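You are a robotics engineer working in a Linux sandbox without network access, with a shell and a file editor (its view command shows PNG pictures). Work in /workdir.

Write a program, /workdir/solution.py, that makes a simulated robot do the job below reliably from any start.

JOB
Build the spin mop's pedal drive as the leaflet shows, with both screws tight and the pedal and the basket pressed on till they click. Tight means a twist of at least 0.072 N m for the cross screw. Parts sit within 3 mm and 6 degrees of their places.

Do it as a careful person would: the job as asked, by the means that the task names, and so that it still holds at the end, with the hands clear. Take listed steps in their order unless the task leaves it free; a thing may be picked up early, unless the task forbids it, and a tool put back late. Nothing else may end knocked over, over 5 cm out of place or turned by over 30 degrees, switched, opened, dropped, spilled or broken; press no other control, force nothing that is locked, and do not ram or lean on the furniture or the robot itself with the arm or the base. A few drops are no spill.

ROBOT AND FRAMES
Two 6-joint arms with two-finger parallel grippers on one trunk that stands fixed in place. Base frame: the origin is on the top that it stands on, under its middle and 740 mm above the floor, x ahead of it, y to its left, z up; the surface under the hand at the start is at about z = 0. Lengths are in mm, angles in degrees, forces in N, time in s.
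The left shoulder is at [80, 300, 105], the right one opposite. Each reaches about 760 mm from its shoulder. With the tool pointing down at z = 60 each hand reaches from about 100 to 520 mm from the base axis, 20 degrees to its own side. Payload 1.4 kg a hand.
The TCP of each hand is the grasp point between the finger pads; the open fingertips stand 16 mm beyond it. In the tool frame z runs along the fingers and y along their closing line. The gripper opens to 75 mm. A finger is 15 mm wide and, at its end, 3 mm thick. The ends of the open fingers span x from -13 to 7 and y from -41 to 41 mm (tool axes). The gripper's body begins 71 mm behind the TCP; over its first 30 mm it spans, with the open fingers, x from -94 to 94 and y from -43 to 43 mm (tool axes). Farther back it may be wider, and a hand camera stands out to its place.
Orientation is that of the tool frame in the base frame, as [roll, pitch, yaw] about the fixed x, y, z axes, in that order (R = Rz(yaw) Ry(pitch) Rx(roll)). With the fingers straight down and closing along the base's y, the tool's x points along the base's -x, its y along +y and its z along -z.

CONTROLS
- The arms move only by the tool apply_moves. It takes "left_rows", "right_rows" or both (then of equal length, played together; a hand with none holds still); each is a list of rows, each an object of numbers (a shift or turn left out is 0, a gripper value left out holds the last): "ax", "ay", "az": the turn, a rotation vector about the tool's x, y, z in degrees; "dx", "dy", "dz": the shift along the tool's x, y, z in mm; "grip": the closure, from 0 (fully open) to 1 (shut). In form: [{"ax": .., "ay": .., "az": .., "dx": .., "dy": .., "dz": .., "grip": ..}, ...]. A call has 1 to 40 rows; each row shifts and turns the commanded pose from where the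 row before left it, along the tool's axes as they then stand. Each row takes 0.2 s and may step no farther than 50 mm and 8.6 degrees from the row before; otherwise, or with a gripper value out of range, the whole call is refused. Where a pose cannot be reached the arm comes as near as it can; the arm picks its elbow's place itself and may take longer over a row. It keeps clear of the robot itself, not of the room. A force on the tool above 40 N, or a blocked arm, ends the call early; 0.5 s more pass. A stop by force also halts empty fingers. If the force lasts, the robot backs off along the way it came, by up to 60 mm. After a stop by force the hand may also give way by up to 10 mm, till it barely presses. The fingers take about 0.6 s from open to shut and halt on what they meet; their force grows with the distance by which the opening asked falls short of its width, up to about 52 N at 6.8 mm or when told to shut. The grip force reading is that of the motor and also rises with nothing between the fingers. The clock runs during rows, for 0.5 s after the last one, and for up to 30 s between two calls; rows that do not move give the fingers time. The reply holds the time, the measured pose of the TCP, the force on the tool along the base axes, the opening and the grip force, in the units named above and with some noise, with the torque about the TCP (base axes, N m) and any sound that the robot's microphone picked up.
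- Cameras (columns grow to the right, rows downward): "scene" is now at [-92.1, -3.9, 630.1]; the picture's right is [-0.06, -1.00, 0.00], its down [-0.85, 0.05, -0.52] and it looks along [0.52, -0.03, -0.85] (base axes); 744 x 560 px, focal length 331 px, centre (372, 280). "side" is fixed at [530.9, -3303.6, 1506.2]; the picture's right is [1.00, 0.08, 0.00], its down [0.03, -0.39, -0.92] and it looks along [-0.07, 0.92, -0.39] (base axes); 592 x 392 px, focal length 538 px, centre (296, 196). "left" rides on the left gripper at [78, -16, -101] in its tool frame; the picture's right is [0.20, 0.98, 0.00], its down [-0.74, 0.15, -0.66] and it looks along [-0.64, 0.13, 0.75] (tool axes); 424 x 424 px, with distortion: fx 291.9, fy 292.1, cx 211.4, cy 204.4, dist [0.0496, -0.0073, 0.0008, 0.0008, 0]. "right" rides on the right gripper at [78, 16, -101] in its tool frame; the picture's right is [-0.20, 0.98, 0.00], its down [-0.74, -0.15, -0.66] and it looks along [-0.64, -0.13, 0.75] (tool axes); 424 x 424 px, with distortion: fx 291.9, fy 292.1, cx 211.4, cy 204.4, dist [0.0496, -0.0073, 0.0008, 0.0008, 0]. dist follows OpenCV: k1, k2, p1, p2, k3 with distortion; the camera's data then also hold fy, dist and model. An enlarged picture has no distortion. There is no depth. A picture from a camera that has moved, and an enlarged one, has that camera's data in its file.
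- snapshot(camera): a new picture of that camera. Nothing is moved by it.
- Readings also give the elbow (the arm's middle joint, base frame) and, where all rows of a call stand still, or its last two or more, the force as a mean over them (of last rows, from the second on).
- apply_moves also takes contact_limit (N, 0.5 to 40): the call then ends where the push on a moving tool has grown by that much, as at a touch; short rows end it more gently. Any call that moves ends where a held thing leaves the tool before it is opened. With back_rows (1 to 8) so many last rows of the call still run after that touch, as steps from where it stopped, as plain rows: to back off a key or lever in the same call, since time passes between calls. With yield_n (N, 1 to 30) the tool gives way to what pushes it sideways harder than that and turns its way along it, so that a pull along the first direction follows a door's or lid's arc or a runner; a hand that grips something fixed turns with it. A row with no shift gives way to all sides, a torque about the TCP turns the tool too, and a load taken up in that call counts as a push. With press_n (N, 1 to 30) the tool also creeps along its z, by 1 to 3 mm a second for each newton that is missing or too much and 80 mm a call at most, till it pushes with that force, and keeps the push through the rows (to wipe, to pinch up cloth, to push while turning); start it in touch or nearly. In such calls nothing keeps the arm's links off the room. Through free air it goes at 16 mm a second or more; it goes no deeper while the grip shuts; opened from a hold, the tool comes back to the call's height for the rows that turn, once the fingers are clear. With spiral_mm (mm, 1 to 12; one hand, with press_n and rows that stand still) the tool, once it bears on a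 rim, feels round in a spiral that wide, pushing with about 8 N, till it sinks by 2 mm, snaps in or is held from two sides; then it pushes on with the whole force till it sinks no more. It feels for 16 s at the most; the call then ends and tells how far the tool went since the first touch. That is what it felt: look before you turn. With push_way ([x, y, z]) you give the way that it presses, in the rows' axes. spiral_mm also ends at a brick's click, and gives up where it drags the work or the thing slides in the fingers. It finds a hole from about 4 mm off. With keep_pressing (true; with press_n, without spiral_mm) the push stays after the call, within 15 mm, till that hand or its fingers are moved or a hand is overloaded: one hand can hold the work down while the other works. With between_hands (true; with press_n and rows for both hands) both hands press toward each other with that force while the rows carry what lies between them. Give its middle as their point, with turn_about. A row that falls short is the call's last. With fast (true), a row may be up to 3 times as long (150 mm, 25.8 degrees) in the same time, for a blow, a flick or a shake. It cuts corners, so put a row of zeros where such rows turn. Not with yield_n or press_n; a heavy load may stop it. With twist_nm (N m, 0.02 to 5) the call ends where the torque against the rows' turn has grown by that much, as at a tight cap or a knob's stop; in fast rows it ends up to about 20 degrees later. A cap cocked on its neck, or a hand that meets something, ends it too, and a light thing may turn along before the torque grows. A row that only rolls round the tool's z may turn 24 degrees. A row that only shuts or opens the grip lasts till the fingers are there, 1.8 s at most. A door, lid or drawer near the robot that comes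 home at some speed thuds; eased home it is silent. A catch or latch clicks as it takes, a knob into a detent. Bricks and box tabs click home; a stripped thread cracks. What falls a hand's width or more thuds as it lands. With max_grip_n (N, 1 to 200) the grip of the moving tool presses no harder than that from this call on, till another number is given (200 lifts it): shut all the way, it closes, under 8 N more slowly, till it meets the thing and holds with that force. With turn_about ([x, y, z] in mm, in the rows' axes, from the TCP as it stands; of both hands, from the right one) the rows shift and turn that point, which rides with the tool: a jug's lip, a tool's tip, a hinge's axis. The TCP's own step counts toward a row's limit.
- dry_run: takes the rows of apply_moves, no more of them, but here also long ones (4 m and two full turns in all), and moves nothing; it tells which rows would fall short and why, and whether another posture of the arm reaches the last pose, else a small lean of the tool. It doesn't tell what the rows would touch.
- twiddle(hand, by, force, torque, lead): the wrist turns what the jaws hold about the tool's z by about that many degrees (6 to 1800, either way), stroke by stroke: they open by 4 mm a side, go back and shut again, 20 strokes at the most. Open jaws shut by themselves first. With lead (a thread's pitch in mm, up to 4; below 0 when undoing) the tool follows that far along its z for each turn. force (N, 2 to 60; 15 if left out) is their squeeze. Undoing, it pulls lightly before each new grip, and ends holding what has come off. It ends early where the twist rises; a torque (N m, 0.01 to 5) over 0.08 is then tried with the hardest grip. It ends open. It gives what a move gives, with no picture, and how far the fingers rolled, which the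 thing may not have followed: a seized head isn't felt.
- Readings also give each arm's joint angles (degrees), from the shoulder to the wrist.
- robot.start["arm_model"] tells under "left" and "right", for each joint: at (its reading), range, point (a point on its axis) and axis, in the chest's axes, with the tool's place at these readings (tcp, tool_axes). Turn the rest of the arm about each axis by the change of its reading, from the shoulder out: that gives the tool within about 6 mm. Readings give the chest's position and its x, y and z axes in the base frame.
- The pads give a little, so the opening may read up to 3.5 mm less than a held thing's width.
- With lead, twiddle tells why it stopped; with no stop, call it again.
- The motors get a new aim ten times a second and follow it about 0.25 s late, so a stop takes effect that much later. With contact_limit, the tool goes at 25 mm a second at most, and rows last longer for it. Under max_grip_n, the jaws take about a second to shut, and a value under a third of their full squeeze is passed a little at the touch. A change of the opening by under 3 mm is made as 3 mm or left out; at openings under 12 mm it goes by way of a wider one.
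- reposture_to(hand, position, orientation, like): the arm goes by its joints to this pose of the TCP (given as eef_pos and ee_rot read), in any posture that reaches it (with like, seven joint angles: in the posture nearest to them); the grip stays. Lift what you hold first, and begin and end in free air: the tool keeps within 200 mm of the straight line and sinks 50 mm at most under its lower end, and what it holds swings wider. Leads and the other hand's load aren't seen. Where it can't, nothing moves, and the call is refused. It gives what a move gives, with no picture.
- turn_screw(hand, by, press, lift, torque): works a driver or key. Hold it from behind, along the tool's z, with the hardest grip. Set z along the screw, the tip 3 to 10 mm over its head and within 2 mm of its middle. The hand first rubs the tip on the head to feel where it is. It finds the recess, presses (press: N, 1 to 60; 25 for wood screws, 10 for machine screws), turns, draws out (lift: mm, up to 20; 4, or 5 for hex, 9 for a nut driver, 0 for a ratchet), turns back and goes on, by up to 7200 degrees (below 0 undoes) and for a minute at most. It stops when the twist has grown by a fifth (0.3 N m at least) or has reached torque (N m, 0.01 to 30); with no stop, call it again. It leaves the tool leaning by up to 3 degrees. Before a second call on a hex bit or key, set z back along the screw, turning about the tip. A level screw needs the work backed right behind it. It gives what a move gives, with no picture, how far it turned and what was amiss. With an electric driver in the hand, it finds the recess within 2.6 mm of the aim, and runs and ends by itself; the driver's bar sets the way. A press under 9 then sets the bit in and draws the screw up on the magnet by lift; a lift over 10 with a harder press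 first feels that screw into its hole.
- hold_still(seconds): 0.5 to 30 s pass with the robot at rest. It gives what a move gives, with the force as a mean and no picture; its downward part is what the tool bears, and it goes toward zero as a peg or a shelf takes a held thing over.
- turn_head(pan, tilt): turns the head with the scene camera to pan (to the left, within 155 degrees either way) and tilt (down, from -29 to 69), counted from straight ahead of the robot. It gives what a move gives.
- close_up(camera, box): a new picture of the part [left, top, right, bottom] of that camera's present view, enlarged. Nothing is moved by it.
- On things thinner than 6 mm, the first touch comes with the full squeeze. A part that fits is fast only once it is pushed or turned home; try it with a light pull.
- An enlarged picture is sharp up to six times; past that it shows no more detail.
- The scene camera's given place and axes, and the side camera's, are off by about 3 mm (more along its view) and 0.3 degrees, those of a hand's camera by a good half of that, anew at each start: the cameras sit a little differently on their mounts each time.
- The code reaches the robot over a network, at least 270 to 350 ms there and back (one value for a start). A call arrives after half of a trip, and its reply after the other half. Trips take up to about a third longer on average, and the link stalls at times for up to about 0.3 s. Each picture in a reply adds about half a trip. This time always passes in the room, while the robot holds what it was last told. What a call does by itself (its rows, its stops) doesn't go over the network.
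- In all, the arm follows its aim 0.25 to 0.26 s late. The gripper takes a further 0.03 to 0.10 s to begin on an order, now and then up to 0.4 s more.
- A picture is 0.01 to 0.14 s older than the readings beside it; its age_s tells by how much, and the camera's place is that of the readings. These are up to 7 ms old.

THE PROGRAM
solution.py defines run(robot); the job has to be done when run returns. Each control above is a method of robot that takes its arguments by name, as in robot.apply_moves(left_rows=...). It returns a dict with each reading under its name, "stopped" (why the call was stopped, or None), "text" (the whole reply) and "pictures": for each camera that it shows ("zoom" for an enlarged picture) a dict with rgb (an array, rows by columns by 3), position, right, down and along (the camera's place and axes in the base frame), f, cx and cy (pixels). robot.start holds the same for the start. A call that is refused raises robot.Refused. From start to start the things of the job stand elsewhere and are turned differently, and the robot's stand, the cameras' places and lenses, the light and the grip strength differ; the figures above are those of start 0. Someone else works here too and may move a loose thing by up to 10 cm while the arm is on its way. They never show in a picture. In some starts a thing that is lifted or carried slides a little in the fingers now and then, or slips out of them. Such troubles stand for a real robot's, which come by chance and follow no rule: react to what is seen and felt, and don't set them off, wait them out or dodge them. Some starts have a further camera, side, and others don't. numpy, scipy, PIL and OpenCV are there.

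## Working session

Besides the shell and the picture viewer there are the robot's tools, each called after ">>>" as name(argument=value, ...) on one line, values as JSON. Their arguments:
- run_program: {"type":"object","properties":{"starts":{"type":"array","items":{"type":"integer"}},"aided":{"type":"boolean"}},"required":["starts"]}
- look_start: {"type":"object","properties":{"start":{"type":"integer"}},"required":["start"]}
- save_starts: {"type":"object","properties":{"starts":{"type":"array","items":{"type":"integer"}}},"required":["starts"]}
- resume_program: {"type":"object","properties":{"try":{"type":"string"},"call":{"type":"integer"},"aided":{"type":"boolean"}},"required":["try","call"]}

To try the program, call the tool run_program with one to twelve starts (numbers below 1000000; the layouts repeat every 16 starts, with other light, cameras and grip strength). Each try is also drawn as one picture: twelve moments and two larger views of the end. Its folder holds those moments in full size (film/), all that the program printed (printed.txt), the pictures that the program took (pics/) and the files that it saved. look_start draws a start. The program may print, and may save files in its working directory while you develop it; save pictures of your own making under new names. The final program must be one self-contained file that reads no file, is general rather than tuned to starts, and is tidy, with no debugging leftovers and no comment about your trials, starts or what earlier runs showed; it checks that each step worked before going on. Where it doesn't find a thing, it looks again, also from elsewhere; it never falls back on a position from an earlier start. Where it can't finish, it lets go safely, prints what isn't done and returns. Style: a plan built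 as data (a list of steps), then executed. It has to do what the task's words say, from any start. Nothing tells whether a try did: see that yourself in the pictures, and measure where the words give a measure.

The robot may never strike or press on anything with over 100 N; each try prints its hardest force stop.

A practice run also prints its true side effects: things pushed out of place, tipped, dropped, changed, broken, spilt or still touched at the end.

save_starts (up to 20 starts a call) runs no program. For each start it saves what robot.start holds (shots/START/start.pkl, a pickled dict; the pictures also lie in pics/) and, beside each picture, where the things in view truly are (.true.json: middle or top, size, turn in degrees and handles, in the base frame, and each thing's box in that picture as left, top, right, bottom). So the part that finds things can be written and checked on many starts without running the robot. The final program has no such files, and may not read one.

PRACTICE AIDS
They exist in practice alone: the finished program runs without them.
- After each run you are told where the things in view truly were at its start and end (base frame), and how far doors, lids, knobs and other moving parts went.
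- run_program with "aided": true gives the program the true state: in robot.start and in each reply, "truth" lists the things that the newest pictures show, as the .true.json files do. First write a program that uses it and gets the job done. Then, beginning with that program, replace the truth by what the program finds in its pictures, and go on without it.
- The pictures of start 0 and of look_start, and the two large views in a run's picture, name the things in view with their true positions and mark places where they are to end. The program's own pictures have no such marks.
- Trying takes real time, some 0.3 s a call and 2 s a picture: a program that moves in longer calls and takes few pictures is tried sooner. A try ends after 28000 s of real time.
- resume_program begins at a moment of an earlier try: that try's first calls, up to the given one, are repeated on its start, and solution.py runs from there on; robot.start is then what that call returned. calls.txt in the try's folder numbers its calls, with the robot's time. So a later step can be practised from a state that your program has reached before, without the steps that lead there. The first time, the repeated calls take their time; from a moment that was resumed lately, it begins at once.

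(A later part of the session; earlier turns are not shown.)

```bash
cd /workdir && cat src/i_bench.py src/j_move.py
```

```text
# ---------------------------------------------------------------- knowing where things are

@dataclass(eq=False)
class Thing:
    """'place' is its pose on the table, or in its parent (a thing or a hand) while it rides on that; None while it is not known.
    'home' is where it was first picked up, and 'tried' lists the holds that were tried on it since it was last laid down."""
    name: str
    kind: Kind
    place: np.ndarray = None
    parent: object = None
    spot: int = None
    home: np.ndarray = None
    clicked: bool = False
    tried: list = field(default_factory=list)

    @property
    def root(self):
        """The thing that bears it, or it itself."""
        return self.parent.root if isinstance(self.parent, Thing) else self

    @property
    def pose(self):
        return self.place if self.parent is None else self.parent.pose @ self.place

    @property
    def middle(self):
        return carry(self.pose, self.kind.shape.centre)

    def turned(self, axis, most, step=2.0):
        """Its pose, and those turned about an axis through its middle by up to 'most' degrees either way."""
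        angles = radians(np.arange(0, most + 0.1, step))
        turns = pose(Rotation.from_rotvec(np.outer(np.r_[angles, -angles[1:]], axis)).as_matrix())
        return pose(at=self.middle) @ turns @ pose(at=-self.middle) @ self.pose

    def put(self, place, parent=None):
        self.place, self.parent, self.spot = place, parent, None


def peaks(image, most, floor):
    """The rows and columns of an image's highest local maxima."""
    found = np.argwhere((image == cv2.dilate(image, np.ones((9, 9), np.uint8))) & (image > floor))
    return found[np.argsort(-image[tuple(found.T)])][:most]


def paint(mask, view, points):
    """Fills the outline that the points have in the view."""
    ahead = carry(inv(view.pose), points)
    ahead = ahead[ahead[:, 2] > 10]
    if len(ahead) > 2:
        cv2.fillConvexPoly(mask, cv2.convexHull(view.pixel(ahead).clip(-2e4, 2e4).round().astype(np.int32)), 1)


class Bench:
    """The robot's arms and cameras, and what they have found out about the things on the table."""
    GOOD = 0.6

    def __init__(self, robot):
        self.robot, self.model, self.clutter = robot, Calibration(robot.start), Clutter()
        self.arms = {hand: Arm(robot, hand, self.model) for hand in SIDES}
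        self.lenses = {name: View(robot.start["pictures"][name], np.eye(4)) for name in ("scene", *SIDES)}
        table = kinds()
        self.things = {name: Thing(name, table[name.rstrip(" 12")]) for name in (
            "leaflet", "housing", "cover", "basket", "white gear", "yellow gear", "spindle", "bar", "pedal", "screwdriver",
            "block", "rest", "spring", "screw 1", "screw 2")}
        self.things["spring"].put(shift(z=SPRING_ON_REST), self.things["rest"])

    def known(self, *but):
        return [thing for thing in self.things.values() if thing.place is not None and thing.root.place is not None and thing not in but]

    def other(self, arm):
        return next(other for other in self.arms.values() if other is not arm)

    def obstacles(self, arm, *but, planned=True):
        """What is in the way of an arm, with the other arm where it is planned to be or where it now is."""
        other = self.other(arm)
        frames = self.model.frames(other.hand, other.q[None] if not planned else FOLDED[None] if other.station is None else other.station)
        centres, radii = arm_balls(frames)
        balls = gripper_balls(other.hand, other.width)[-21:]
        centres = np.concatenate([centres, carry(frames[-1], np.r_[balls[:, :3], [[-8, 0, -10], [-30, 0, -45]]])], 1)
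        placed = [(thing.kind.blocks, thing.pose) for thing in self.known(arm.load, *but)] + [(KEEP_OUT, np.eye(4))]
        return Obstacles(placed, (np.concatenate(centres), np.tile(np.r_[radii, balls[:, 3], 45, 55], len(centres))), self.clutter)

    # ------------------------------------------------------------ taking pictures

    def camera(self, name):
        arm = self.arms.get(name)
        return self.model.camera(name, arm.q, arm.slack) if arm else self.model.camera(name)

    def viewed(self, name, picture):
        where = self.camera(name)
        clouds = [cloud for hand, arm in self.arms.items() if hand != name for cloud in arm_outlines(arm.frames, hand, arm.width)]
        clouds += [solid.corners for solid in MAST]
        return View(picture, where, self.lenses[name].white, [carry(inv(where), cloud) for cloud in clouds], name)

    def zoomed(self, name, corner, size):
        box = np.r_[corner, corner + size].round(2).tolist()
        return self.robot.close_up(camera=name, box=box)["pictures"]["zoom"]

    def picture(self, name, centre=None, radius=None):
        """A view of a ball around this centre, as near as the camera has it, or all that the camera sees."""
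        lens = self.lenses[name]
        size, middle = lens.size.astype(float), lens.size / 2
        if centre is not None:
            local = carry(inv(self.camera(name)), centre)
            spread = 2 * radius * lens.f * norm(local) / max(local[2], 30) ** 2
            size, middle = size * np.clip(spread / size.min(), 1 / 6, 1), lens.pixel(local)
        return self.viewed(name, self.zoomed(name, np.clip(middle - size / 2, 0, lens.size - size), size))

    def overview(self):
        """The scene camera's whole view, at twice the size."""
        half = self.lenses["scene"].size / 2
        tiles = [[self.zoomed("scene", half * [i, j], half) for i in (0, 1)] for j in (0, 1)]
        return self.viewed("scene", dict(tiles[0][0], rgb=np.vstack([np.hstack([t["rgb"] for t in row]) for row in tiles])))

    def hiding(self, view, thing, at):
        """The shapes that may stand between the camera and a thing near this point."""
        eye, others = view.pose[:3, 3], []
        way = unit(at - eye)
        for other in self.known(thing):
            along = (other.middle - eye) @ way
            aside = norm(other.middle - eye - along * way)
            if aside < other.kind.shape.radius + thing.kind.shape.radius and along < norm(at - eye) + 100:
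                others.append((other.kind.shape, other.pose))
        arm = self.arms.get(view.camera)
        return others + ([(fingers(arm.width), arm.pose)] if arm else [])

    # ------------------------------------------------------------ looking at things whose place is roughly known

    def fitted(self, view, thing, starts, reach, spread):
        held = isinstance(thing.parent, Arm)
        others = self.hiding(view, thing, carry(starts[0], thing.kind.shape.centre))
        axes = thing.parent.pose[:3, :3] if thing.parent else np.eye(3)
        return locate(view, thing.kind.shape, starts, reach, spread, others, axes, level=not held)

    def best_twin(self, thing, found):
        """The best of the fits that are whole teeth apart."""
        kind, others = thing.kind, self.hiding(found.view, thing, carry(found.pose, thing.kind.shape.centre))
        twins = [fit(found.view, kind.shape, found.pose @ spin(k * kind.period / kind.twins), doubt(0.3, 0.5), 0, others)
                 for k in range(1, kind.twins)]
        return max([found] + twins, key=lambda f: f.edges)

    def note(self, thing, found):
        """Takes in a fit of a thing that rests on the table."""
        frame = levelled(found.pose @ inv(thing.kind.lie))
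        if thing.spot is None or np.abs(to_twist(inv(self.model.spot(thing.spot)) @ frame) * [1, 1, 0, 0, 0, 50]).max() > self.error(found.view.camera):
            thing.spot = self.model.new_spot(frame, 20)
        covariance = found.covariance(thing.kind.shape)
        arm = self.arms.get(found.view.camera)
        q, slack = (arm.q, arm.slack) if arm else (np.zeros(6), np.zeros(6))
        thing.place = self.model.add(Sighting(found.view.camera, q, slack, found.local, covariance, thing.spot, thing.kind.lie))
        found.view.pose = self.camera(found.view.camera)
        for other in self.known(thing):
            if other.spot is not None:
                other.place = self.model.spot(other.spot) @ other.kind.lie

    def error(self, camera):
        """How far off, in mm, a thing may seem to this camera, by how well it is calibrated."""
        postures = len({tuple(s.q.round(1)) for s in self.model.sightings if s.camera == camera})
        return 5 if camera == "scene" else (45, 22, 14, 10, 7)[min(postures, 4)]

    def is_level(self, thing, found):
        """Whether a fit has the thing lying on the table, for all that the camera can tell."""
        off, error = to_twist(inv(thing.kind.resting(found.pose)) @ found.pose), self.error(found.view.camera)
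        return off @ np.linalg.solve(found.covariance(thing.kind.shape) + np.diag(doubt(error / 3, error / 6) ** 2), off) < 30

    def sight(self, camera, thing, reach=8, view=None):
        """Looks at a thing where it should rest on the table. Tells whether it is there."""
        view = view or self.picture(camera, thing.middle, thing.kind.shape.radius + reach + 4)
        spread = doubt(max(2, reach / 3), [0.12 * reach + 0.5] * 2 + [3])
        fits = [self.fitted(view, thing, thing.turned(UP, 0.25 * reach), reach, spread)]
        if fits[0].merit < 0.8:
            fits += [self.fitted(view, thing, [fits[0].pose], 2, spread), self.fitted(view, thing, thing.turned(UP, 12, 3), reach + 10, spread)]
        found = max(fits, key=lambda f: (f.merit + 0.04 * (f is fits[0])) * self.is_level(thing, f))
        there = found.merit > self.GOOD and self.is_level(thing, found)
        if there and found.share > 0.2:
            self.note(thing, found)
        return there

    def sight_rider(self, view, thing, starts, reach, spread):
        """Looks at a thing that is held or lies on another one, and takes over its pose there. Tells whether it is there."""
        found = self.fitted(view, thing, starts, reach, spread)
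        if found.merit > self.GOOD:
            shape, start = thing.kind.shape, min(starts, key=lambda T: norm(to_twist(inv(T) @ found.pose) * [1, 1, 1, 50, 50, 50]))
            prior = np.linalg.inv(stiffness_of(shape, start, spread, thing.parent.pose[:3, :3]))
            step = prior @ np.linalg.solve(prior + found.covariance(shape), to_twist(inv(start) @ found.pose))
            thing.place = inv(thing.parent.pose) @ start @ from_twist(step)
        return found.merit > self.GOOD

    def find_mount(self, arm):
        """Finds where the hand's camera sits, from how it sees the fingers."""
        view = self.picture(arm.hand, arm.pose[:3, 3], arm.width / 2 + 22)
        found = locate(view, fingers(arm.width), [arm.pose], 6, doubt(3, 0.1), level=False)
        if found.outline > 0.3:
            eye = inv(found.local)[:3, 3]
            self.model.add_mount(arm.hand, eye + FINGERS_SEEM_NEARER * unit(eye))

    # ------------------------------------------------------------ searching

    def silhouettes(self, view, *but):
        mask = np.zeros(view.raw.shape[:2], np.uint8)
        for thing in self.known(*but):
            for block in thing.kind.blocks[:1 if thing.name == "leaflet" else None]:
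                paint(mask, view, carry(thing.pose, block.corners))
        return cv2.dilate(mask, np.ones((2 * int(view.f / 130) + 1,) * 2, np.uint8))

    def find_leaflet(self, view):
        """Finds the leaflet by its three rows of four teal pictures, and then by its outline."""
        teal = blurred((view.tinted("teal") > 0.25).astype(np.float32), view.f / 70)
        inside = [(x, 0, z) for x in (-150, -50, 50, 150) for z in (48, 135, 210)]
        outside = [(x, 0, z) for x in (-150, -50, 50, 150) for z in (0, 275)] + [(x, 0, z) for x in (-225, 225) for z in (48, 135, 210)]
        x, y, yaw = (grid.ravel() for grid in np.mgrid[200:900:16, -700:700:16, -1.6:1.6:0.1])
        poses = flat(x, y, yaw + np.arctan2(y, x) - pi / 2)
        column, row = view.project(carry(poses @ CARD, inside + outside)).clip(0, view.size - 1).astype(int).T
        best = poses[np.argmax(teal[row[:12], column[:12]].mean(0) - teal[row[12:], column[12:]].mean(0))]
        leaflet = self.things["leaflet"]
        found = self.fitted(view, leaflet, [best @ spin(angle) for angle in radians([0, -3, 3, -6, 6])], 15, doubt([9, 9, 1], [0.3, 0.3, 3]))
        leaflet.put(levelled(found.pose if found.merit > 0.4 else best))

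    def table_top(self, view, grid):
        """Which points of a level grid the view shows on the table: within the hull of the grey ground before the wall."""
        pixels = view.project(grid)
        seen = view.shows(pixels) & (carry(inv(self.things["leaflet"].pose), grid)[..., 1] < 100)
        grey = cv2.erode((seen & (sample(view.strange, pixels) == 0)).astype(np.uint8), np.ones((5, 5)))
        _, labels, stats, _ = cv2.connectedComponentsWithStats(grey)
        hull, areas = np.zeros_like(grey), stats[:, cv2.CC_STAT_AREA] * (np.arange(len(stats)) > 0)
        if areas.any():
            cv2.fillConvexPoly(hull, cv2.convexHull(cv2.findNonZero((areas > 0.2 * areas.max())[labels].astype(np.uint8))), 1)
        return seen & (hull > 0)

    def candidates(self, view, thing):
        """Places where the view shows a patch of about the thing's colour and size."""
        shape = thing.kind.shape
        cell = max(1.5, shape.radius / 12)
        x, y = np.mgrid[-120:900:cell, -800:800:cell]
        grid = np.dstack([x, y, np.full(x.shape, carry(thing.kind.lie, shape.centre)[2])])
        pixels = view.project(grid)
        usable = self.table_top(view, grid) & (sample(self.silhouettes(view, thing), pixels) == 0)
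        patch = sample(view.tinted(shape.colour) if shape.colour else view.speckle, pixels)
        if thing.name == "basket":
            patch = np.maximum(patch - 0.35, sample(view.speckle, pixels))
        width = shape.radius / cell
        crowd = blurred(patch if shape.colour else np.maximum(patch, sample(view.strange, pixels)), 1.1 * width)
        lumps = blurred(patch * usable, 0.4 * width) - (0.8 if shape.colour else 1.5) * crowd
        return [grid[i, j] for i, j in peaks(lumps * usable, 6, 0.03)]

    def stands_out(self, found, shape):
        """How much more the fitted outline of a metal thing is marked inside than the ground around it."""
        view, inside = found.view, np.zeros(found.view.raw.shape[:2], np.uint8)
        paint(inside, view, carry(found.pose, shape.corners))
        apart = cv2.distanceTransform(1 - inside, cv2.DIST_L2, 3) * found.local[2, 3] / view.f
        marks = norm(np.dstack(slopes(blurred(view.rgb, 1.0))), axis=2) / (view.rgb.mean(2) + 0.1) > 0.04 + 2 * view.grain
        return marks[inside > 0].mean() - 3 * (marks | (view.strange > 0))[(apart > 2.5) & (apart < 6)].mean()

    def search(self, view, thing):
        """Looks for a thing all over the view, and at the likely places closely. Tells whether it was found."""
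        kind, metal = thing.kind, thing.kind.shape.colour is None
        turns = spin(np.linspace(0, kind.period, int(kind.period / radians(15 if metal else 5)) + 1, endpoint=False))
        centre = carry(kind.lie, kind.shape.centre) * [1, 1, 0]
        for point in self.candidates(view, thing):
            rough = self.fitted(view, thing, shift(*point[:2]) @ turns @ pose(at=-centre) @ kind.lie, 0.4 * kind.shape.radius,
                                doubt([4, 4, 1], [0.4, 0.4, 4]))
            if rough.merit < (0.4 if metal else kind.least - 0.17):
                continue
            middle = carry(rough.pose, kind.shape.centre)
            near = self.picture(view.camera, middle, 1.3 * kind.shape.radius + 10)
            starts = shift(*middle) @ (turns if metal else turns[:1]) @ shift(*-middle) @ rough.pose
            thing.put(rough.pose)
            found = self.fitted(near, thing, starts, 4, doubt([3, 3, 1.5], [0.6, 0.6, 4]))
            if found.share > 0.4 and found.merit > kind.least and (not metal or found.merit + self.stands_out(found, kind.shape) > 1.25):
                thing.put(found.pose)
                self.note(thing, self.best_twin(thing, found))
                return True
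            thing.put(None)
        return False

    def has_gone(self, view, thing):
        """Whether the thing's place is in plain view, and it is not there."""
        shown = Edges(view, thing.kind.shape, thing.pose, self.hiding(view, thing, thing.middle)).share
        return shown > 0.35 and not self.sight(view.camera, thing, 6)

    def survey(self, view):
        """Checks the loose things that the view should show, searches for the missing ones and maps the rest."""
        if self.things["leaflet"].place is None:
            self.find_leaflet(view)
        loose = [thing for thing in self.things.values() if not thing.parent and thing.name != "leaflet"]
        for thing in loose:
            if thing.place is not None and self.has_gone(view, thing):
                thing.put(None)
        for thing in loose:
            if thing.place is None:
                self.search(view, thing)
        self.clutter.update(view, view.strange, self.silhouettes(view))


# ---------------------------------------------------------------- finding ways for the arms

PAST_FINGERS = spin(radians(-17), 0)


def strain(q):
    """How ill postures suit fine work; infinite where they cannot be had."""
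    margin, cramped = degrees(leeway(q)), np.maximum(-q[..., 1] - 0.1, 0) * 4
    return np.where(margin > 2.5, 12 / np.maximum(margin, 1) + (q[..., 4] / 0.7) ** 2 + (q[..., 5] / 2.5) ** 2 + cramped ** 2, np.inf)


class Mover(Bench):
    """Takes the hands from place to place, clear of everything."""

    def __init__(self, robot):
        super().__init__(robot)
        self.dice, self.working = np.random.default_rng(0), "left"

    def room(self, arm, obstacles, q, width, load=None):
        """The least room, beyond what it needs, that any part of the arm and of its load has in these postures."""
        frames, balls = self.model.frames(arm.hand, q), gripper_balls(arm.hand, width)
        if load:
            balls = np.r_[balls, np.pad(carry(load.place, load.kind.hull), ((0, 0), (0, 2)))]
        centres, radii = arm_balls(frames)
        points = np.concatenate([carry(frames[-1], balls[:, :3]), centres[..., 3:, :]], -2)
        return obstacles.room(points, np.r_[balls[:, 3] + balls[:, 4], radii[3:] + 12]).min(-1)

    def margin(self, arm):
        return 12 + self.error(arm.hand) / 2

    def threaded(self, arm, postures):
        """A path through these postures, in steps that start and end gently."""
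        dense = np.concatenate([np.linspace(a, b, 25)[1:] for a, b in zip(postures, postures[1:])])
        dense = gaussian_filter1d(np.r_[[postures[0]] * 4, dense, [postures[-1]] * 4], 1.0, axis=0, mode="nearest")
        poses = self.model.frames(arm.hand, dense)[-1]
        steps = to_twist(inv(poses[:-1]) @ poses[1:])
        way = np.r_[0, np.cumsum(np.maximum(norm(steps[:, :3], axis=1) / 44, norm(steps[:, 3:], axis=1) / radians(7.5)))]
        speeds = next(v for v in (np.minimum(1, np.minimum(np.arange(n) + 1, n - np.arange(n)) / 4) for n in count(1)) if v.sum() >= way[-1])
        return np.array([np.interp(np.cumsum(speeds) / speeds.sum() * way[-1], way, joint) for joint in dense.T]).T

    def way_to(self, arm, goal, width):
        """A low path to a posture that keeps a margin, which shrinks near its ends; None if every path is blocked.
        If none of the usual paths will do, the best of them is bent at random for as long as that helps."""
        obstacles, margin, unsafe = self.obstacles(arm, planned=False), self.margin(arm), 1e4
        ends = np.array([arm.q, goal])
        end_room = self.room(arm, obstacles, ends, width, arm.load)
        end_places = self.model.frames(arm.hand, ends)[-1][:, :3, 3]

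        def judged(vias):
            vias = np.clip(vias, LOWEST + 0.03, HIGHEST - 0.03)
            path = self.threaded(arm, [ends[0], *vias, ends[1]])
            dense = np.r_[path, (path + np.r_[[arm.q], path[:-1]]) / 2]
            away = norm(self.model.frames(arm.hand, dense)[-1][:, None, :3, 3] - end_places, axis=2)
            room = self.room(arm, obstacles, dense, width, arm.load)
            lack = np.maximum(np.minimum(margin, (end_room + 0.15 * away - 1).min(1)) - room, 0)
            safe = leeway(path).min() >= 0 and (room > np.minimum(margin / 3, (end_room + 0.03 * away - 3).min(1))).all()
            return norm(lack) + unsafe * (not safe), path, vias

        lifts = [ends - radians([0, angle, 0, -angle / 3, 0, 0]) for angle in (0, 7, 14, 24)]
        tucks = [lifts[2] + share * (FOLDED - lifts[2]) * [0, 1, 1, 1, 1, 0] for share in (0.35, 0.7, 1)]
        usual = lifts[1:] + [[lifts[2][0], *vias, lifts[2][1]] for vias in tucks] + tucks
        best = judged(lifts[0])
        for k in range(600):
            if best[0] == 0 or best[0] < unsafe and k > 120:
                break
            bend = self.dice.normal(0, self.dice.uniform(0.02, 0.3), 6) * (self.dice.random((len(best[2]), 1)) < 0.6)
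            best = min(best, judged(usual[k] if k < len(usual) else best[2] + bend), key=lambda way: way[0])
        return best[1] if best[0] < unsafe else None

    def travel(self, arm, goal, width=None):
        """Takes the arm to a posture, after the other one has made way."""
        if leeway(goal) < 0:
            raise Trouble(f"the {arm.hand} hand cannot reach that far")
        other = self.other(arm)
        if other.station is None and np.abs(other.q - FOLDED)[:4].max() > 0.2:
            self.park(other)
        path = self.way_to(arm, goal, max(arm.width, width or 0))
        if path is None:
            raise Trouble(f"the {arm.hand} hand has no free way")
        self.working = arm.hand
        if not arm.load:
            arm.refresh()
        arm.follow(path, None if arm.load else width)

    def park(self, arm, swing=0.0):
        goal = FOLDED + [swing, 0, 0, 0, 0, 0]
        if np.abs(arm.q - goal).max() > 0.03:
            path = self.way_to(arm, goal, arm.width)
            if path is None or swing and self.room(arm, self.obstacles(arm, planned=False), goal, arm.width, arm.load) < 10:
                raise Trouble(f"the {arm.hand} arm cannot be folded up")
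            arm.follow(path)

    def vantage(self, arm, point, distances, novelty=0.0, slants=(12, 62)):
        """A posture from which the hand's camera looks at the point, so many degrees off the vertical;
        'novelty' favours those that differ from earlier ones."""
        n = 12000
        heading, slant, roll = (radians(self.dice.uniform(*span, n)) for span in ((0, 360), slants, (70, 290)))
        looks, far = turn(2, heading) @ turn(0, pi + slant) @ turn(2, roll), self.dice.uniform(*distances, n)
        tools = pose(looks, point) @ shift(z=-far) @ PAST_FINGERS @ inv(self.model.mount(arm.hand))
        q, obstacles = arm.joints_for(tools), self.obstacles(arm)
        earlier = np.array([s.q for s in self.model.sightings if s.camera == arm.hand] or [arm.q])[-12:]
        fresh = norm((q[:, None] - earlier) * [1, 1.5, 1.5, 1.5, 1.5, 0.7], axis=2).min(1)
        costs = strain(q) - novelty * np.fmin(fresh, 1.8) + far / 100 + 15 * np.maximum(lean_of(tools @ pose(DOWN)) - radians(35), 0)
        hidden = []
        for some in np.array_split(q[np.argsort(costs)[:np.isfinite(costs).sum()]], 20):
            for posture in some[self.room(arm, obstacles, some, arm.width, arm.load) > self.margin(arm)] if len(some) else ():
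                ray = np.linspace(point, self.model.camera(arm.hand, posture)[:3, 3], 20)[5:]
                if obstacles.room(ray, 0).min() > 3:
                    return posture
                hidden.append(posture)
        if not hidden:
            raise Trouble(f"the {arm.hand} hand finds no place to look from")
        return hidden[0]

    def acquaint(self, arm):
        """Calibrates an arm by looking at the larger things from several postures."""
        foot = self.model.foot(arm.hand)[:3, 3]
        marks = [thing for thing in self.known() if not thing.parent and thing.kind.shape.flaw < 0.2 and thing.kind.shape.radius > 25]
        large = sorted((thing for thing in marks if thing.name in ("housing", "cover")), key=lambda thing: norm(thing.middle - foot))
        large = [thing for thing in large if norm(thing.middle - foot) < 560] or large[:1]
        for k, target in enumerate((8 * large)[:8]):
            if self.error(arm.hand) < 8:
                break
            self.travel(arm, self.vantage(arm, target.middle, (210, 300), novelty=4.0 * (k > 0)), 30)
            self.find_mount(arm)
            view = self.picture(arm.hand)
            if self.sight(arm.hand, target, self.error(arm.hand), view):
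                for thing in marks:
                    if thing is not target and norm(view.project(thing.middle) - view.centre) < 0.36 * view.size[0]:
                        self.sight(arm.hand, thing, 12, view)
        if self.error(arm.hand) > 8:
            raise Trouble(f"the {arm.hand} hand's camera does not make out the housing")

    def views(self):
        """Ever more views of the table: from the head with the arms swung aside, and then from the hands."""
        for swing in (0, -65, 50):
            for arm in self.arms.values():
                with suppress(Trouble):
                    self.park(arm, radians(swing) * SIDES[arm.hand])
            yield self.overview()
        for (far, bearing), arm in product(((260, 35), (420, 25), (420, -10), (230, -20), (400, -40), (190, 75), (200, -70)), self.arms.values()):
            with suppress(Trouble):
                self.acquaint(arm)
                point = carry(foot_of(arm.hand) @ spin(radians(bearing) * SIDES[arm.hand]), far * X)
                self.travel(arm, self.vantage(arm, point, (280, 340)), 0)
                yield self.picture(arm.hand)

    def take_stock(self, wanted, most=None):
        """Surveys the table for as long as a wanted thing is missing, in so many views at most."""
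        for view in islice(self.views(), most):
            self.survey(view)
            if all(thing.root.place is not None for thing in wanted):
                return
```

```bash
cd /workdir && cat src/k_hand.py src/l_hand.py
```

```text
# ---------------------------------------------------------------- choosing how to hold a thing

@dataclass
class Hold:
    """A way to move a thing: the arm, the grasp, the tool's pose in the thing's frame and the thing's pose at the end."""
    cost: float
    arm: Arm = None
    grasp: Grasp = None
    tool: np.ndarray = None
    goal: np.ndarray = None


def cheapest(holds):
    return min(holds, key=lambda hold: hold.cost, default=Hold(np.inf))


def backed_off(thing, tools, height):
    """The tool's poses, drawn back along the fingers till their tips are so high over the thing."""
    top = carry(thing.pose, thing.kind.shape.corners)[:, 2].max()
    return tools @ shift(z=np.maximum(top + height - carry(tools, [PAD_X, 0, TIP])[..., 2], 0) / np.minimum(tools[..., 2, 2], -0.3))


def awkward(arm, tools, others):
    """The cost of working at these poses, from which the tool must also get to the other ones."""
    q = arm.joints_for(tools)
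    return strain(q) + 0.3 * strain(arm.joints_for(others)) + 2 * lean_of(tools @ pose(DOWN)) ** 2 + np.fmax(q[..., 1] - 0.9, 0)


def goal_costs(arm, goals, grasp, which, lift):
    """The cost of letting a thing down to each goal, and of swinging it there, with each of these poses of a grasp."""
    swung = (goals[..., None, :, :] @ (spin(angle) @ grasp.poses[which]) for angle in radians(grasp.swings[::2]))
    return np.mean([awkward(arm, tools, raised(tools, lift)) for tools in swung], axis=0)


class Chooser(Mover):
    """Weighs the ways in which the hands could take a thing and set it down."""
    GAP, LET_GO, DETOUR = 5.0, 2.0, 4.0

    def crowded(self, arm, obstacles, tools, others, width):
        """The cost of having little room at these poses and on the way to the other ones."""
        ends = arm.joints_for(tools), arm.joints_for(others)
        room = np.min([self.room(arm, obstacles, ends[0] + share * (ends[1] - ends[0]), width) for share in (0, 0.4, 1)], axis=0)
        return np.where(room > -7, np.exp(-np.maximum(room, -7) / 2.5), np.inf)

    def pick_costs(self, arm, thing, grasp):
        """The cost of each of the grasp's poses; those that are askew or near one that has failed cost more."""
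        tools = thing.pose @ grasp.poses
        looks = backed_off(thing, tools, 30)
        costs = awkward(arm, tools, looks) + 4 * np.abs(grasp.poses[:, 2, 1]) + 8 * np.abs(tools[:, 2, 1])
        can = np.isfinite(costs)
        if can.any():
            costs[can] += self.crowded(arm, self.obstacles(arm, thing), tools[can], looks[can], grasp.width + 2 * self.GAP)
        for hand, tool in thing.tried:
            costs += 3 * (hand == arm.hand) * np.exp(-(norm(to_twist(inv(tool) @ tools)[:, 3:], axis=1) / 0.6) ** 2)
        return costs

    def ways(self, thing, grasps):
        """For each arm and grasp, the cost of taking the thing with each pose. A thing in a hand can only stay as it is held."""
        if not isinstance(thing.parent, Arm):
            return {(arm, grasp): self.pick_costs(arm, thing, grasp) for arm in self.arms.values() for grasp in grasps}
        held = [replace(grasp) for grasp in grasps if grasp.width == thing.parent.grasp.width]
        for grasp in held:
            grasp.poses = inv(thing.place)[None]
        return {(thing.parent, grasp): np.zeros(1) for grasp in held}

    def best_hold(self, arm, thing, grasp, pick_costs, goals, lift):
        """The arm's cheapest way to take the thing and to let it down by 'lift' mm to one of the goals."""
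        can, best = np.flatnonzero(np.isfinite(pick_costs)), Hold(np.inf)
        costs = pick_costs[can] + goal_costs(arm, goals, grasp, can, lift)
        order = np.argsort(costs, axis=None)[:min(np.isfinite(costs).sum(), 1500)]
        obstacles = self.obstacles(arm, thing)
        for first in range(0, len(order), 100):
            i, j = np.unravel_index(order[first:first + 100], costs.shape)
            if costs[i[0], j[0]] > best.cost:
                break
            tools = goals[i] @ spin(radians(grasp.swings))[:, None] @ grasp.poses[can[j]]
            total = costs[i, j] + self.crowded(arm, obstacles, tools, raised(tools, lift), grasp.width + 2 * self.LET_GO).max(0)
            k = np.argmin(total)
            if total[k] < best.cost:
                best = Hold(total[k], arm, grasp, grasp.poses[can[j[k]]], goals[i[k]])
        return best

    def choose_hold(self, thing, goals, lift, grasp):
        return cheapest(self.best_hold(arm, thing, way, costs, goals, lift) for (arm, way), costs in self.ways(thing, [grasp]).items())

    def room_at(self, thing, spots):
        """The room that the thing would have around it if it lay at these poses."""
        cell, corner = 5.0, np.array([-100.0, -700.0])
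        grid = np.dstack([np.dstack(np.indices((180, 280))) * cell + corner, np.full((180, 280), 20.0)])
        rooms = self.obstacles(self.arms["left"], thing).room(grid, 0, over_table=False)
        i, j = np.moveaxis(((carry(spots, thing.kind.footprint)[..., :2] - corner) / cell).round().clip(0, [179, 279]).astype(int), -1, 0)
        return rooms[i, j].min(1)

    def free_spots(self, thing, turns):
        """Poses in which the thing could lie on the table clear of all else, and the room that it would have there."""
        lying = pose(at=-carry(thing.kind.lie, thing.kind.shape.centre) * [1, 1, 0]) @ thing.kind.lie
        x, y = (axis.ravel() for axis in np.mgrid[140:480:20, -440:441:20])
        spots = (shift(x, y)[:, None] @ spin(np.linspace(0, 2 * pi, turns, endpoint=False)) @ lying).reshape(-1, 4, 4)
        room = self.room_at(thing, spots)
        return spots[room > 22], room[room > 22]

    def choose_relay(self, thing, goals, lift, last):
        """The best hold for laying the thing down on the table somewhere, from where the grasp 'last' takes it to a goal."""
        spots, room = self.free_spots(thing, 4 if last.yaws is ANY_WAY else 18)
        some = self.dice.permutation(len(spots))[:1200]
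        spots, room, start = spots[some], room[some], (thing.place, thing.parent, thing.spot)
        picks = self.ways(thing, thing.kind.grasps)

        def costs_at_spots(arm, grasp, before):
            few = np.argsort(before)[:24]
            tools = spots[:, None] @ grasp.poses[few]
            return (awkward(arm, tools, raised(tools, 40)) + before[few]).min(1)

        costs = np.min([costs_at_spots(*way, before) for way, before in picks.items()], axis=0) + np.exp(2 - room / 15)
        costs += np.min([costs_at_spots(arm, last, goal_costs(arm, goals, last, ..., lift).min(0)) for arm in self.arms.values()], axis=0)
        holds, tried, thing.tried = [], thing.tried, []
        for spot in spots[np.argsort(costs)[:min(20, np.isfinite(costs).sum())]]:
            holds.append(cheapest(self.best_hold(arm, thing, grasp, before, spot[None], 40) for (arm, grasp), before in picks.items()))
            thing.put(spot)
            holds[-1].cost += self.choose_hold(thing, goals, lift, last).cost + self.DETOUR
            thing.place, thing.parent, thing.spot = start
        thing.tried = tried
        return cheapest(holds)
# ---------------------------------------------------------------- taking and setting down

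class Lost(Trouble):
    """A thing is not where it was thought to be."""

    def __init__(self, thing):
        super().__init__(f"the {thing.name} is not where it was seen")
        self.thing = thing


class Missing(Trouble):
    """A thing was not found in any view."""


class Handler(Chooser):
    """Picks things up and brings them somewhere."""
    IN_HAND, ASTRAY = doubt([1.2, 0.5, 1.0], [1.5, 3, 3]), doubt([2, 2, 2], 4)

    def in_sight(self, arm, thing, tool):
        """The share of the thing's edges that the hand's camera would have in sight with the tool at this pose."""
        lens = self.lenses[arm.hand]
        lens.pose = tool @ self.model.mount(arm.hand)
        others = [(fingers(arm.width), tool)] + ([(arm.load.kind.shape, tool @ arm.load.place)] if arm.load else [])
        others += [(rider.kind.shape, rider.pose) for rider in self.known(thing) if rider.root is thing]
        return Edges(lens, thing.kind.shape, thing.pose, others, 100).share

    def peephole(self, arm, thing, tool):
        """A posture near this pose of the tool from which the camera sees the thing past the load."""
        angles = np.arange(12) * pi / 6
        tools = np.concatenate([[tool]] + [shift(far * cos(angles), far * sin(angles), 4) @ tool for far in (40, 80, 120, 160)])
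        q = arm.joints_for(tools)
        if self.in_sight(arm, thing, tool) > 0.25:
            return q[0]
        can = np.flatnonzero(np.isfinite(strain(q)))
        can = can[self.room(arm, self.obstacles(arm), q[can], arm.width, arm.load) > 6] if len(can) else can
        return q[max(can, default=0, key=lambda k: min(self.in_sight(arm, thing, tools[k]), 0.4) - norm(tools[k] - tool) / 1000)]

    def see(self, arm, thing, reach):
        """Looks at a thing on the table, unless the fingers or their load hide it."""
        if self.in_sight(arm, thing, arm.pose) > 0.2 and not any(self.sight(arm.hand, thing, far) for far in (reach, 2 * reach + 6)):
            raise Lost(thing)

    def see_spring(self, view):
        """Finds how the spring lies on its rest, and how its coil is turned."""
        spring, rest = self.things["spring"], self.things["rest"]
        others, rolls = self.hiding(view, spring, spring.middle), radians(np.arange(0, 360, 24))
        starts = rest.pose @ shift(x=np.array([-1, 1])[:, None], z=SPRING_ON_REST) @ spin(rolls, 1)
        found = max((fit(view, spring_shape(), T, doubt([0.6, 0.2, 0.2], [0.5, 8, 1]), 0.6, others, rest.pose[:3, :3])
                     for T in starts.reshape(-1, 4, 4)), key=lambda f: f.merit)
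        place = inv(rest.pose) @ found.pose
        say('spring', found.merit, place[:3, 3], degrees(np.arctan2(place[0, 2], place[2, 2])))
        if found.merit < 0.4:
            raise Lost(spring)
        spring.kind.shape, spring.place = spring_shape(np.arctan2(place[0, 2], place[2, 2])), shift(np.clip(place[0, 3], -1, 1), 0, SPRING_ON_REST)

    def see_before_pick(self, arm, thing, reach):
        self.see(arm, thing.root, reach)
        if thing.parent:
            view = self.picture(arm.hand, thing.middle, thing.kind.shape.radius + 6)
            if thing.parent.name == "rest":
                self.see_spring(view)
            elif not self.sight_rider(view, thing, [thing.pose], 3, self.ASTRAY):
                raise Lost(thing)

    def see_load(self, arm):
        """Finds how the load sits in the fingers."""
        thing = arm.load
        for reach, spread in ((3, self.IN_HAND), (10, 4 * self.IN_HAND)):
            view = self.picture(arm.hand, thing.middle, thing.kind.shape.radius + reach + 3)
            if arm.grips and self.sight_rider(view, thing, [thing.pose], reach, spread):
                return
        if not arm.grips:
            raise Trouble(f"the {thing.name} has slipped from the fingers")

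    def reach_for(self, thing, hold):
        """Brings the open fingers around the thing. Fingertips that are to be near the table feel their way down to it."""
        arm, grasp = hold.arm, hold.grasp
        pinch, width = carry(inv(hold.tool), grasp.centre), grasp.width + 2 * self.GAP
        self.acquaint(arm)
        thing.tried.append((arm.hand, thing.pose @ hold.tool))
        if (thing.pose @ hold.tool)[2, 0] < -0.45:
            self.travel(arm, self.vantage(arm, thing.middle, (170, 220)), width)
            self.see_before_pick(arm, thing, 12)
        self.travel(arm, arm.joints_for(backed_off(thing, thing.pose @ hold.tool, 30)), width)
        self.see_before_pick(arm, thing, 12)
        arm.hover(thing.pose @ hold.tool, 14)
        self.see_before_pick(arm, thing, 4)
        target = thing.pose @ hold.tool
        arm.settle(target, pinch, within=0.6)
        short = arm.sink(raised(target, -6), pinch, 1.0) - 6 if isinstance(grasp, HeadGrasp) else arm.sink(target, pinch)
        arm.relax()
        say('pick short', short, 'miss', carry(inv(target) @ arm.pose, pinch) - pinch)

    def pick(self, thing, hold):
        arm, grasp = hold.arm, hold.grasp
        if arm.load is thing:
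            return
        self.reach_for(thing, hold)
        if thing.home is None:
            thing.home = thing.kind.resting(thing.pose)
        arm.grasp = grasp
        arm.set_fingers(0, grasp.force)
        say('closed', arm.width)
        if not arm.grips:
            self.withdraw(arm, thing, self.GAP)
            raise Trouble(f"the fingers missed the {thing.name}")
        held = inv(arm.pose) @ thing.pose
        twist = to_twist(held @ hold.tool)[3:] * [0, 1, 0]
        arm.load = thing
        thing.put(pose(at=carry(held, grasp.centre) * [1, 0, 1]) @ from_twist(np.r_[0, 0, 0, twist])
                  @ pose(at=-carry(inv(hold.tool), grasp.centre)) @ inv(hold.tool), arm)
        arm.line(raised(arm.pose, 25), 8)
        self.see_load(arm)

    def withdraw(self, arm, thing, gap):
        arm.relax()
        arm.set_fingers(arm.grasp.width + 2 * gap)
        arm.rise(12)
        arm.line(backed_off(thing, arm.pose, 25), 6)

    def let_go(self, arm, parent):
        thing, arm.load = arm.load, None
        thing.put(inv(parent.pose) @ thing.pose if parent else thing.kind.resting(thing.pose), parent)
        self.withdraw(arm, thing, self.LET_GO)

    def lay_down(self, arm, place):
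        thing = arm.load
        self.travel(arm, arm.joints_for(raised(place, 40) @ inv(thing.place)))
        self.see_load(arm)
        arm.hover(place @ inv(thing.place), 9)
        arm.sink(raised(place, -4) @ inv(thing.place), np.zeros(3), 1.0)
        self.let_go(arm, None)
        thing.tried.clear()
        self.see(arm, thing, 8)

    def put_aside(self, arm):
        """Lays the load on the handiest free place of the table."""
        thing = arm.load
        spots, room = self.free_spots(thing, 18)
        tools = spots @ inv(thing.place)
        costs = awkward(arm, tools, raised(tools, 40)) + np.exp(2 - room / 15) + norm(spots[:, :3, 3] - thing.middle, axis=1) / 300
        few = np.argsort(costs)[:min(200, np.isfinite(costs).sum())]
        if not len(few):
            raise Trouble(f"there is no room to lay the {thing.name} down")
        costs = costs[few] + self.crowded(arm, self.obstacles(arm), tools[few], raised(tools[few], 40), arm.width + 2 * self.LET_GO)
        tried = list(thing.tried)
        self.lay_down(arm, spots[few[np.argmin(costs)]])
        thing.tried = tried

    def fetch(self, thing, goals, lift, grasp):
        """Takes the thing in a hand so that it can get to one of the goals, by way of the table if need be."""
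        for _ in range(3):
            hold = self.choose_hold(thing, goals, lift, grasp)
            relay = self.choose_relay(thing, goals, lift, grasp) if hold.cost > 9 and thing.name != "spring" else Hold(np.inf)
            say(thing.name, 'direct', hold.cost, 'relay', relay.cost)
            if hold.cost < relay.cost:
                self.pick(thing, hold)
                return hold
            if relay.cost == np.inf:
                break
            self.pick(thing, relay)
            self.lay_down(relay.arm, relay.goal)
        raise Trouble(f"no hand can bring the {thing.name} to its place")
```

```bash
cd /workdir && cat src/m_job.py
```

```text
# ---------------------------------------------------------------- putting the drive together

@dataclass
class Step:
    """One line of the plan: what is done with which part, and what shows that it has worked, if the action does not see to that.
    The part's seat is given on its host, with the number of turns about z that suit it alike, the height over it at which the part
    first meets something, the height from which it is let down, the part that it must fit to, and how far off it may end."""
    text: str
    action: object
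    check: object
    part: str
    host: str = "housing"
    seat: tuple = None
    turns: int = 1
    entry: float = 0.0
    lift: float = 0.0
    mate: str = None
    play: tuple = (2.5, 2.5, 3.0)
    grasp: Grasp = None


class Builder(Handler):
    """Puts the parts in their places."""
    SEATED, LOOSE = doubt([1.5, 1.5, 0.2], [0.2, 0.2, 2]), doubt([1.5, 1.5, 2], [1.5, 1.5, 3])
    NUDGES = (0, 0), (0, 0), (0.9, 0), (-0.9, 0), (0, 0.9), (0, -0.9)

    def __init__(self, robot, plan):
        super().__init__(robot)
        self.plan = plan

    def seats(self, step):
        """The poses on its host in which a part fits to its mate as that now lies."""
        at, phase = np.array(step.seat, float), 0.0
        mate = self.things.get(step.mate)
        if mate and mate.parent is self.things[step.host]:
            yaw = yaw_of(mate.place)
            phase = {"spindle": pi + pi / 12 - yaw * 22 / 12, "white gear": pi / 28 - (yaw - pi) * 10 / 28,
                     "basket": yaw + SQUARE_PHASE, "pedal": yaw}.get(step.part, 0.0)
            if step.part == "spring":
                at[1] = (carry(mate.place, [0, 57, 0])[1] + INNER_WALL) / 2
            if step.part in ("pedal", "basket"):
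                at[:2] = carry(mate.place, [*(PEG if step.part == "pedal" else (0, 0)), 0])[:2]
        return shift(*at) @ spin(phase + np.linspace(0, 2 * pi, step.turns, endpoint=False))

    def seat(self, step):
        """That seat which is turned most like the part."""
        seats, now = self.seats(step), inv(self.things[step.host].pose) @ self.things[step.part].pose
        return seats[np.argmin(np.abs(wrap(yaw_of(seats) - yaw_of(now))))]

    def offset(self, step):
        """The part's shift and turn from its seat."""
        return to_twist(inv(self.things[step.host].pose @ self.seat(step)) @ self.things[step.part].pose)

    # ------------------------------------------------------------ the work's place

    def step_costs(self, step, sites):
        """Roughly how awkward a step would be with the housing at these poses; any hold can be had by way of the table."""
        thing, seats = self.things[step.part], self.seats(step)
        grasp = step.grasp or thing.kind.grasps[0]
        every = 2 if len(seats) > 30 else max(1, len(seats) // 4)
        goals, costs = sites[:, None] @ shift(z=COVER_SEAT * (step.host == "cover")) @ seats[::every], []
        for arm in self.arms.values():
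            picks = np.minimum(np.full(len(grasp.poses), 8), np.inf if thing.root.place is None else self.pick_costs(arm, thing, grasp))
            few = np.argsort(picks)[:10 if grasp.yaws is ANY_WAY else None]
            costs.append((picks[few] + goal_costs(arm, goals, grasp, few, step.lift)).min((1, 2)))
        return np.min(costs, axis=0).clip(0, 40)

    def draw_near(self, step):
        """Sets the housing where the hands can best work on it."""
        housing = self.things[step.part]
        sites, room = self.free_spots(housing, 12)
        some = self.dice.permutation(len(sites))[:900]
        sites, costs = sites[some], np.exp(3.2 - room[some] / 14)
        if not housing.parent:
            sites, costs = np.r_[[housing.pose], sites], np.r_[-3, costs]
        for later in (later for later in self.plan if later.seat):
            likely = costs < costs.min() + 15
            costs[likely], costs[~likely] = costs[likely] + self.step_costs(later, sites[likely]), np.inf
        order = np.argsort(costs)
        say('sites', len(sites), 'stay', costs[0], 'best', costs[order[:3]], sites[order[0]][:2, 3], degrees(yaw_of(sites[order[0]])), [round(self.step_costs(s, sites[order[:1]])[0], 1) for s in self.plan if s.seat])
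        for k in order[:30]:
            if k == 0 and not housing.parent:
                return
            hold = self.choose_hold(housing, sites[k][None], 40, housing.kind.grasps[0])
            if hold.cost < 12:
                self.pick(housing, hold)
                return self.lay_down(hold.arm, hold.goal)
        hold = self.fetch(housing, sites[order[:5]], 40, housing.kind.grasps[0])
        self.lay_down(hold.arm, hold.goal)

    # ------------------------------------------------------------ looking at the work

    def looks_at(self, thing, slants=(12, 62)):
        """Three views of a part on the assembly, the first from where the working hand is if that will do."""
        arm = self.arms[self.working]
        arm = self.other(arm) if arm.load else arm
        for again in range(3):
            local = carry(inv(self.camera(arm.hand)), thing.middle)
            slant = degrees(np.arccos(unit(self.camera(arm.hand)[:3, 3] - thing.middle)[2]))
            if again or norm(local) > 260 or norm(local[:2]) > 0.6 * local[2] or slant < slants[0]:
                self.travel(arm, self.vantage(arm, thing.middle, (160, 210), 2.0 * again, slants))
            self.see(arm, thing.root, 6)
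            yield self.picture(arm.hand, thing.middle, thing.kind.shape.radius + 8)

    def is_seated(self, step):
        """Whether the part is seen to lie on its seat."""
        thing, host = self.things[step.part], self.things[step.host]
        if thing.parent is not host:
            return False
        seat = self.seat(step)
        for view in self.looks_at(thing):
            if self.sight_rider(view, thing, [host.pose @ seat, thing.pose], 4, self.LOOSE):
                off = to_twist(inv(seat) @ thing.place)
                say('seated?', rel(self, step))
                if (np.abs(off[:3]) < step.play).all() and norm(off[3:5]) * thing.kind.shape.radius < 3:
                    thing.place = seat @ flat(off[0], off[1], off[5])
                    return True
        return False

    def is_closed(self, step):
        """Whether the cover is seen to lie low and level on the housing. From then on it is the cover that shows where both are."""
        cover, housing, arm = self.things[step.part], self.things[step.host], self.arms[self.working]
        for again in range(3 * (cover.parent is housing)):
            self.travel(arm, self.vantage(arm, carry(housing.pose, [-20, -20, 40]), (210, 270), 2.0 * again))
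            view = self.picture(arm.hand, housing.middle, 120)
            top = self.fitted(view, cover, [housing.pose @ shift(*step.seat), *cover.turned(UP, 6)], 10, doubt(3, 2))
            under = self.fitted(view, housing, [top.pose @ inv(shift(*step.seat))], 5, doubt(2, 2))
            askew = abs(yaw_of(inv(under.pose) @ top.pose)) * (under.merit > 0.5)
            say('cover', top.merit, under.merit, top.pose[2, 3], degrees(lean_of(top.pose)), to_twist(inv(under.pose) @ top.pose) * [1, 1, 1, 57.3, 57.3, 57.3])
            if top.merit > self.GOOD:
                cover.place = inv(housing.pose) @ top.pose
                if top.pose[2, 3] < COVER_SEAT + 2 and lean_of(top.pose) < radians(1.1) and askew < radians(2.5):
                    cover.kind.lie = shift(*step.seat)
                    cover.put(top.pose)
                    housing.put(inv(cover.kind.lie), cover)
                    break
        return housing.parent is cover

    def is_fast(self, step):
        return self.things[step.part].clicked and self.is_seated(step)

    def inspect_mate(self, step):
        """Finds how the part lies that the step's part must fit to."""
        mate = self.things[step.mate]
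        turns = spin(radians(np.r_[0:45:6, -42:0:6] if step.part == "basket" else np.zeros(1)))
        if not any(self.sight_rider(view, mate, mate.pose @ turns, 3, self.SEATED) for view in self.looks_at(mate)):
            raise Trouble(f"the {mate.name} cannot be made out")

    # ------------------------------------------------------------ putting parts in

    def over(self, arm, step, height, nudge=(0, 0)):
        """The tool's pose that has the load so high over its seat."""
        return raised(self.things[step.host].pose @ shift(*nudge) @ self.seat(step), height) @ inv(arm.load.place)

    def bring(self, step):
        """Fetches the part and holds it over its seat. Gives the arm."""
        thing, host = self.things[step.part], self.things[step.host]
        if step.mate and thing.parent is not host:
            self.inspect_mate(step)
        hold = self.fetch(thing, host.pose @ self.seats(step), step.lift, step.grasp or thing.kind.grasps[0])
        arm, seat = hold.arm, inv(host.pose) @ hold.goal
        self.travel(arm, self.peephole(arm, host.root, raised(hold.goal, step.lift) @ inv(thing.place)))
        self.see_load(arm)
        self.see(arm, host.root, 8)
        if norm(thing.pose[:2, 3] - hold.goal[:2, 3]) > 20:
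            arm.line(raised(host.pose @ seat, step.lift) @ inv(thing.place))
        say(step.part, arm.hand, 'tilt', degrees(lean_of(arm.pose @ pose(DOWN))), 'q', degrees(arm.q).round())
        return arm

    def line_up(self, arm, step, height, nudge=(0, 0)):
        """Brings the load to where the shoulder alone lets it down to this height over its seat."""
        arm.hover(self.over(arm, step, height, nudge), 6)
        self.see(arm, self.things[step.host].root, 4)
        arm.settle(self.over(arm, step, height, nudge), arm.load.place[:3, 3], arm.load.kind.shape.radius)
        say('lined up', height, rel(self, step))

    def sink_to(self, arm, step, height):
        """Lets the load down towards this height over its seat, and gives the height at which it stays."""
        stays = height + arm.sink(self.over(arm, step, height), arm.load.place[:3, 3])
        say('sunk', height, rel(self, step), arm.force)
        if not arm.grips:
            raise Trouble(f"the {step.part} has slipped from the fingers")
        return stays

    def thread_on(self, arm, step, depth, beyond=3.0):
        """Lets the load down till it is that deep past its first contact, trying anew while it catches on something."""
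        for nudge in self.NUDGES:
            self.line_up(arm, step, step.entry, nudge)
            if self.sink_to(arm, step, step.entry - depth - beyond) < step.entry - depth:
                return
            arm.rise(8)
            self.see_load(arm)
        raise Trouble(f"the {step.part} does not go into its place")

    def lay_bar(self, step):
        """Lets the bar into its channel and slides it to the front stop, which leaves room for the spring."""
        arm = self.bring(step)
        self.thread_on(arm, step, 2.5)
        arm.line(self.over(arm, step, 0.2, (0, -4.5)), 1.5, free=False)
        self.let_go(arm, self.things[step.host])

    def lay_spring(self, step):
        """Lays the spring behind the bar. One that can only be taken by its ends is let go a few mm over its seat."""
        spring, housing = self.things[step.part], self.things[step.host]
        across, endwise = spring.kind.grasps
        if self.choose_hold(spring, housing.pose @ self.seats(step), step.lift, across).cost > 25:
            step = replace(step, seat=np.add(step.seat, [0, 0, 4]), entry=step.entry - 4, grasp=endwise)
        arm = self.bring(step)
        self.thread_on(arm, step, step.entry - 2)
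        self.let_go(arm, housing)

    def jiggle(self, arm, step, pivot, angles, home):
        """Lets the threaded load down, turning it to and fro about its pivot (by degrees) till it is as low as 'home'."""
        height = self.sink_to(arm, step, -3)
        for angle in radians(angles):
            if height < home:
                break
            about = pose(at=carry(arm.load.pose, pivot))
            arm.line(raised(about @ spin(angle) @ inv(about) @ arm.pose, -2.5), 12, free=False)
            height = self.sink_to(arm, step, -3)
        return height < home

    def mount_gear(self, step):
        """Threads a gear on its pin, and turns it while its teeth stand on those of its neighbours."""
        arm = self.bring(step)
        self.thread_on(arm, step, 3)
        arm.line(self.over(arm, step, 6), 2.5, free=False)
        self.jiggle(arm, step, np.zeros(3), [7, -14, 25, -36, 45, -50], 3)
        self.let_go(arm, self.things[step.host])

    def close_cover(self, step):
        """Lets the cover down over the spindle and its collars over the posts."""
        arm = self.bring(step)
        self.thread_on(arm, step, 3)
        arm.line(self.over(arm, step, 7), 2.5, free=False)
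        self.jiggle(arm, step, (PINS["spindle"], AXLE_Y, 0), [1.5, -3, 4, -5, 6, -7], 1.5)
        self.let_go(arm, self.things[step.host])

    def stand_screw(self, step):
        """Lets a screw slide into its hole."""
        arm = self.bring(step)
        self.thread_on(arm, step, 2, 2)
        self.let_go(arm, self.things[step.host])

    def press_on(self, step):
        """Sets a part on its square peg and presses ever harder till it clicks."""
        thing = self.things[step.part]
        if not thing.clicked:
            arm = self.bring(step)
            self.thread_on(arm, step, 2)
            _dump(self, step.part + ' on')
            if self.jiggle(arm, step, np.zeros(3), [5, -10, 16, -22, 29, -36], 5):
                posture = arm.joints_for(self.over(arm, step, 1))
                for force in range(8, 37, 4):
                    if not thing.clicked:
                        arm.push(posture, thing.place[:3, 3], force)
                        say('press', force, rel(self, step), arm.force, thing.clicked)
            if not thing.clicked:
                raise Trouble(f"the {step.part} does not click")
        if isinstance(thing.parent, Arm):
            self.let_go(thing.parent, self.things[step.host])
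```

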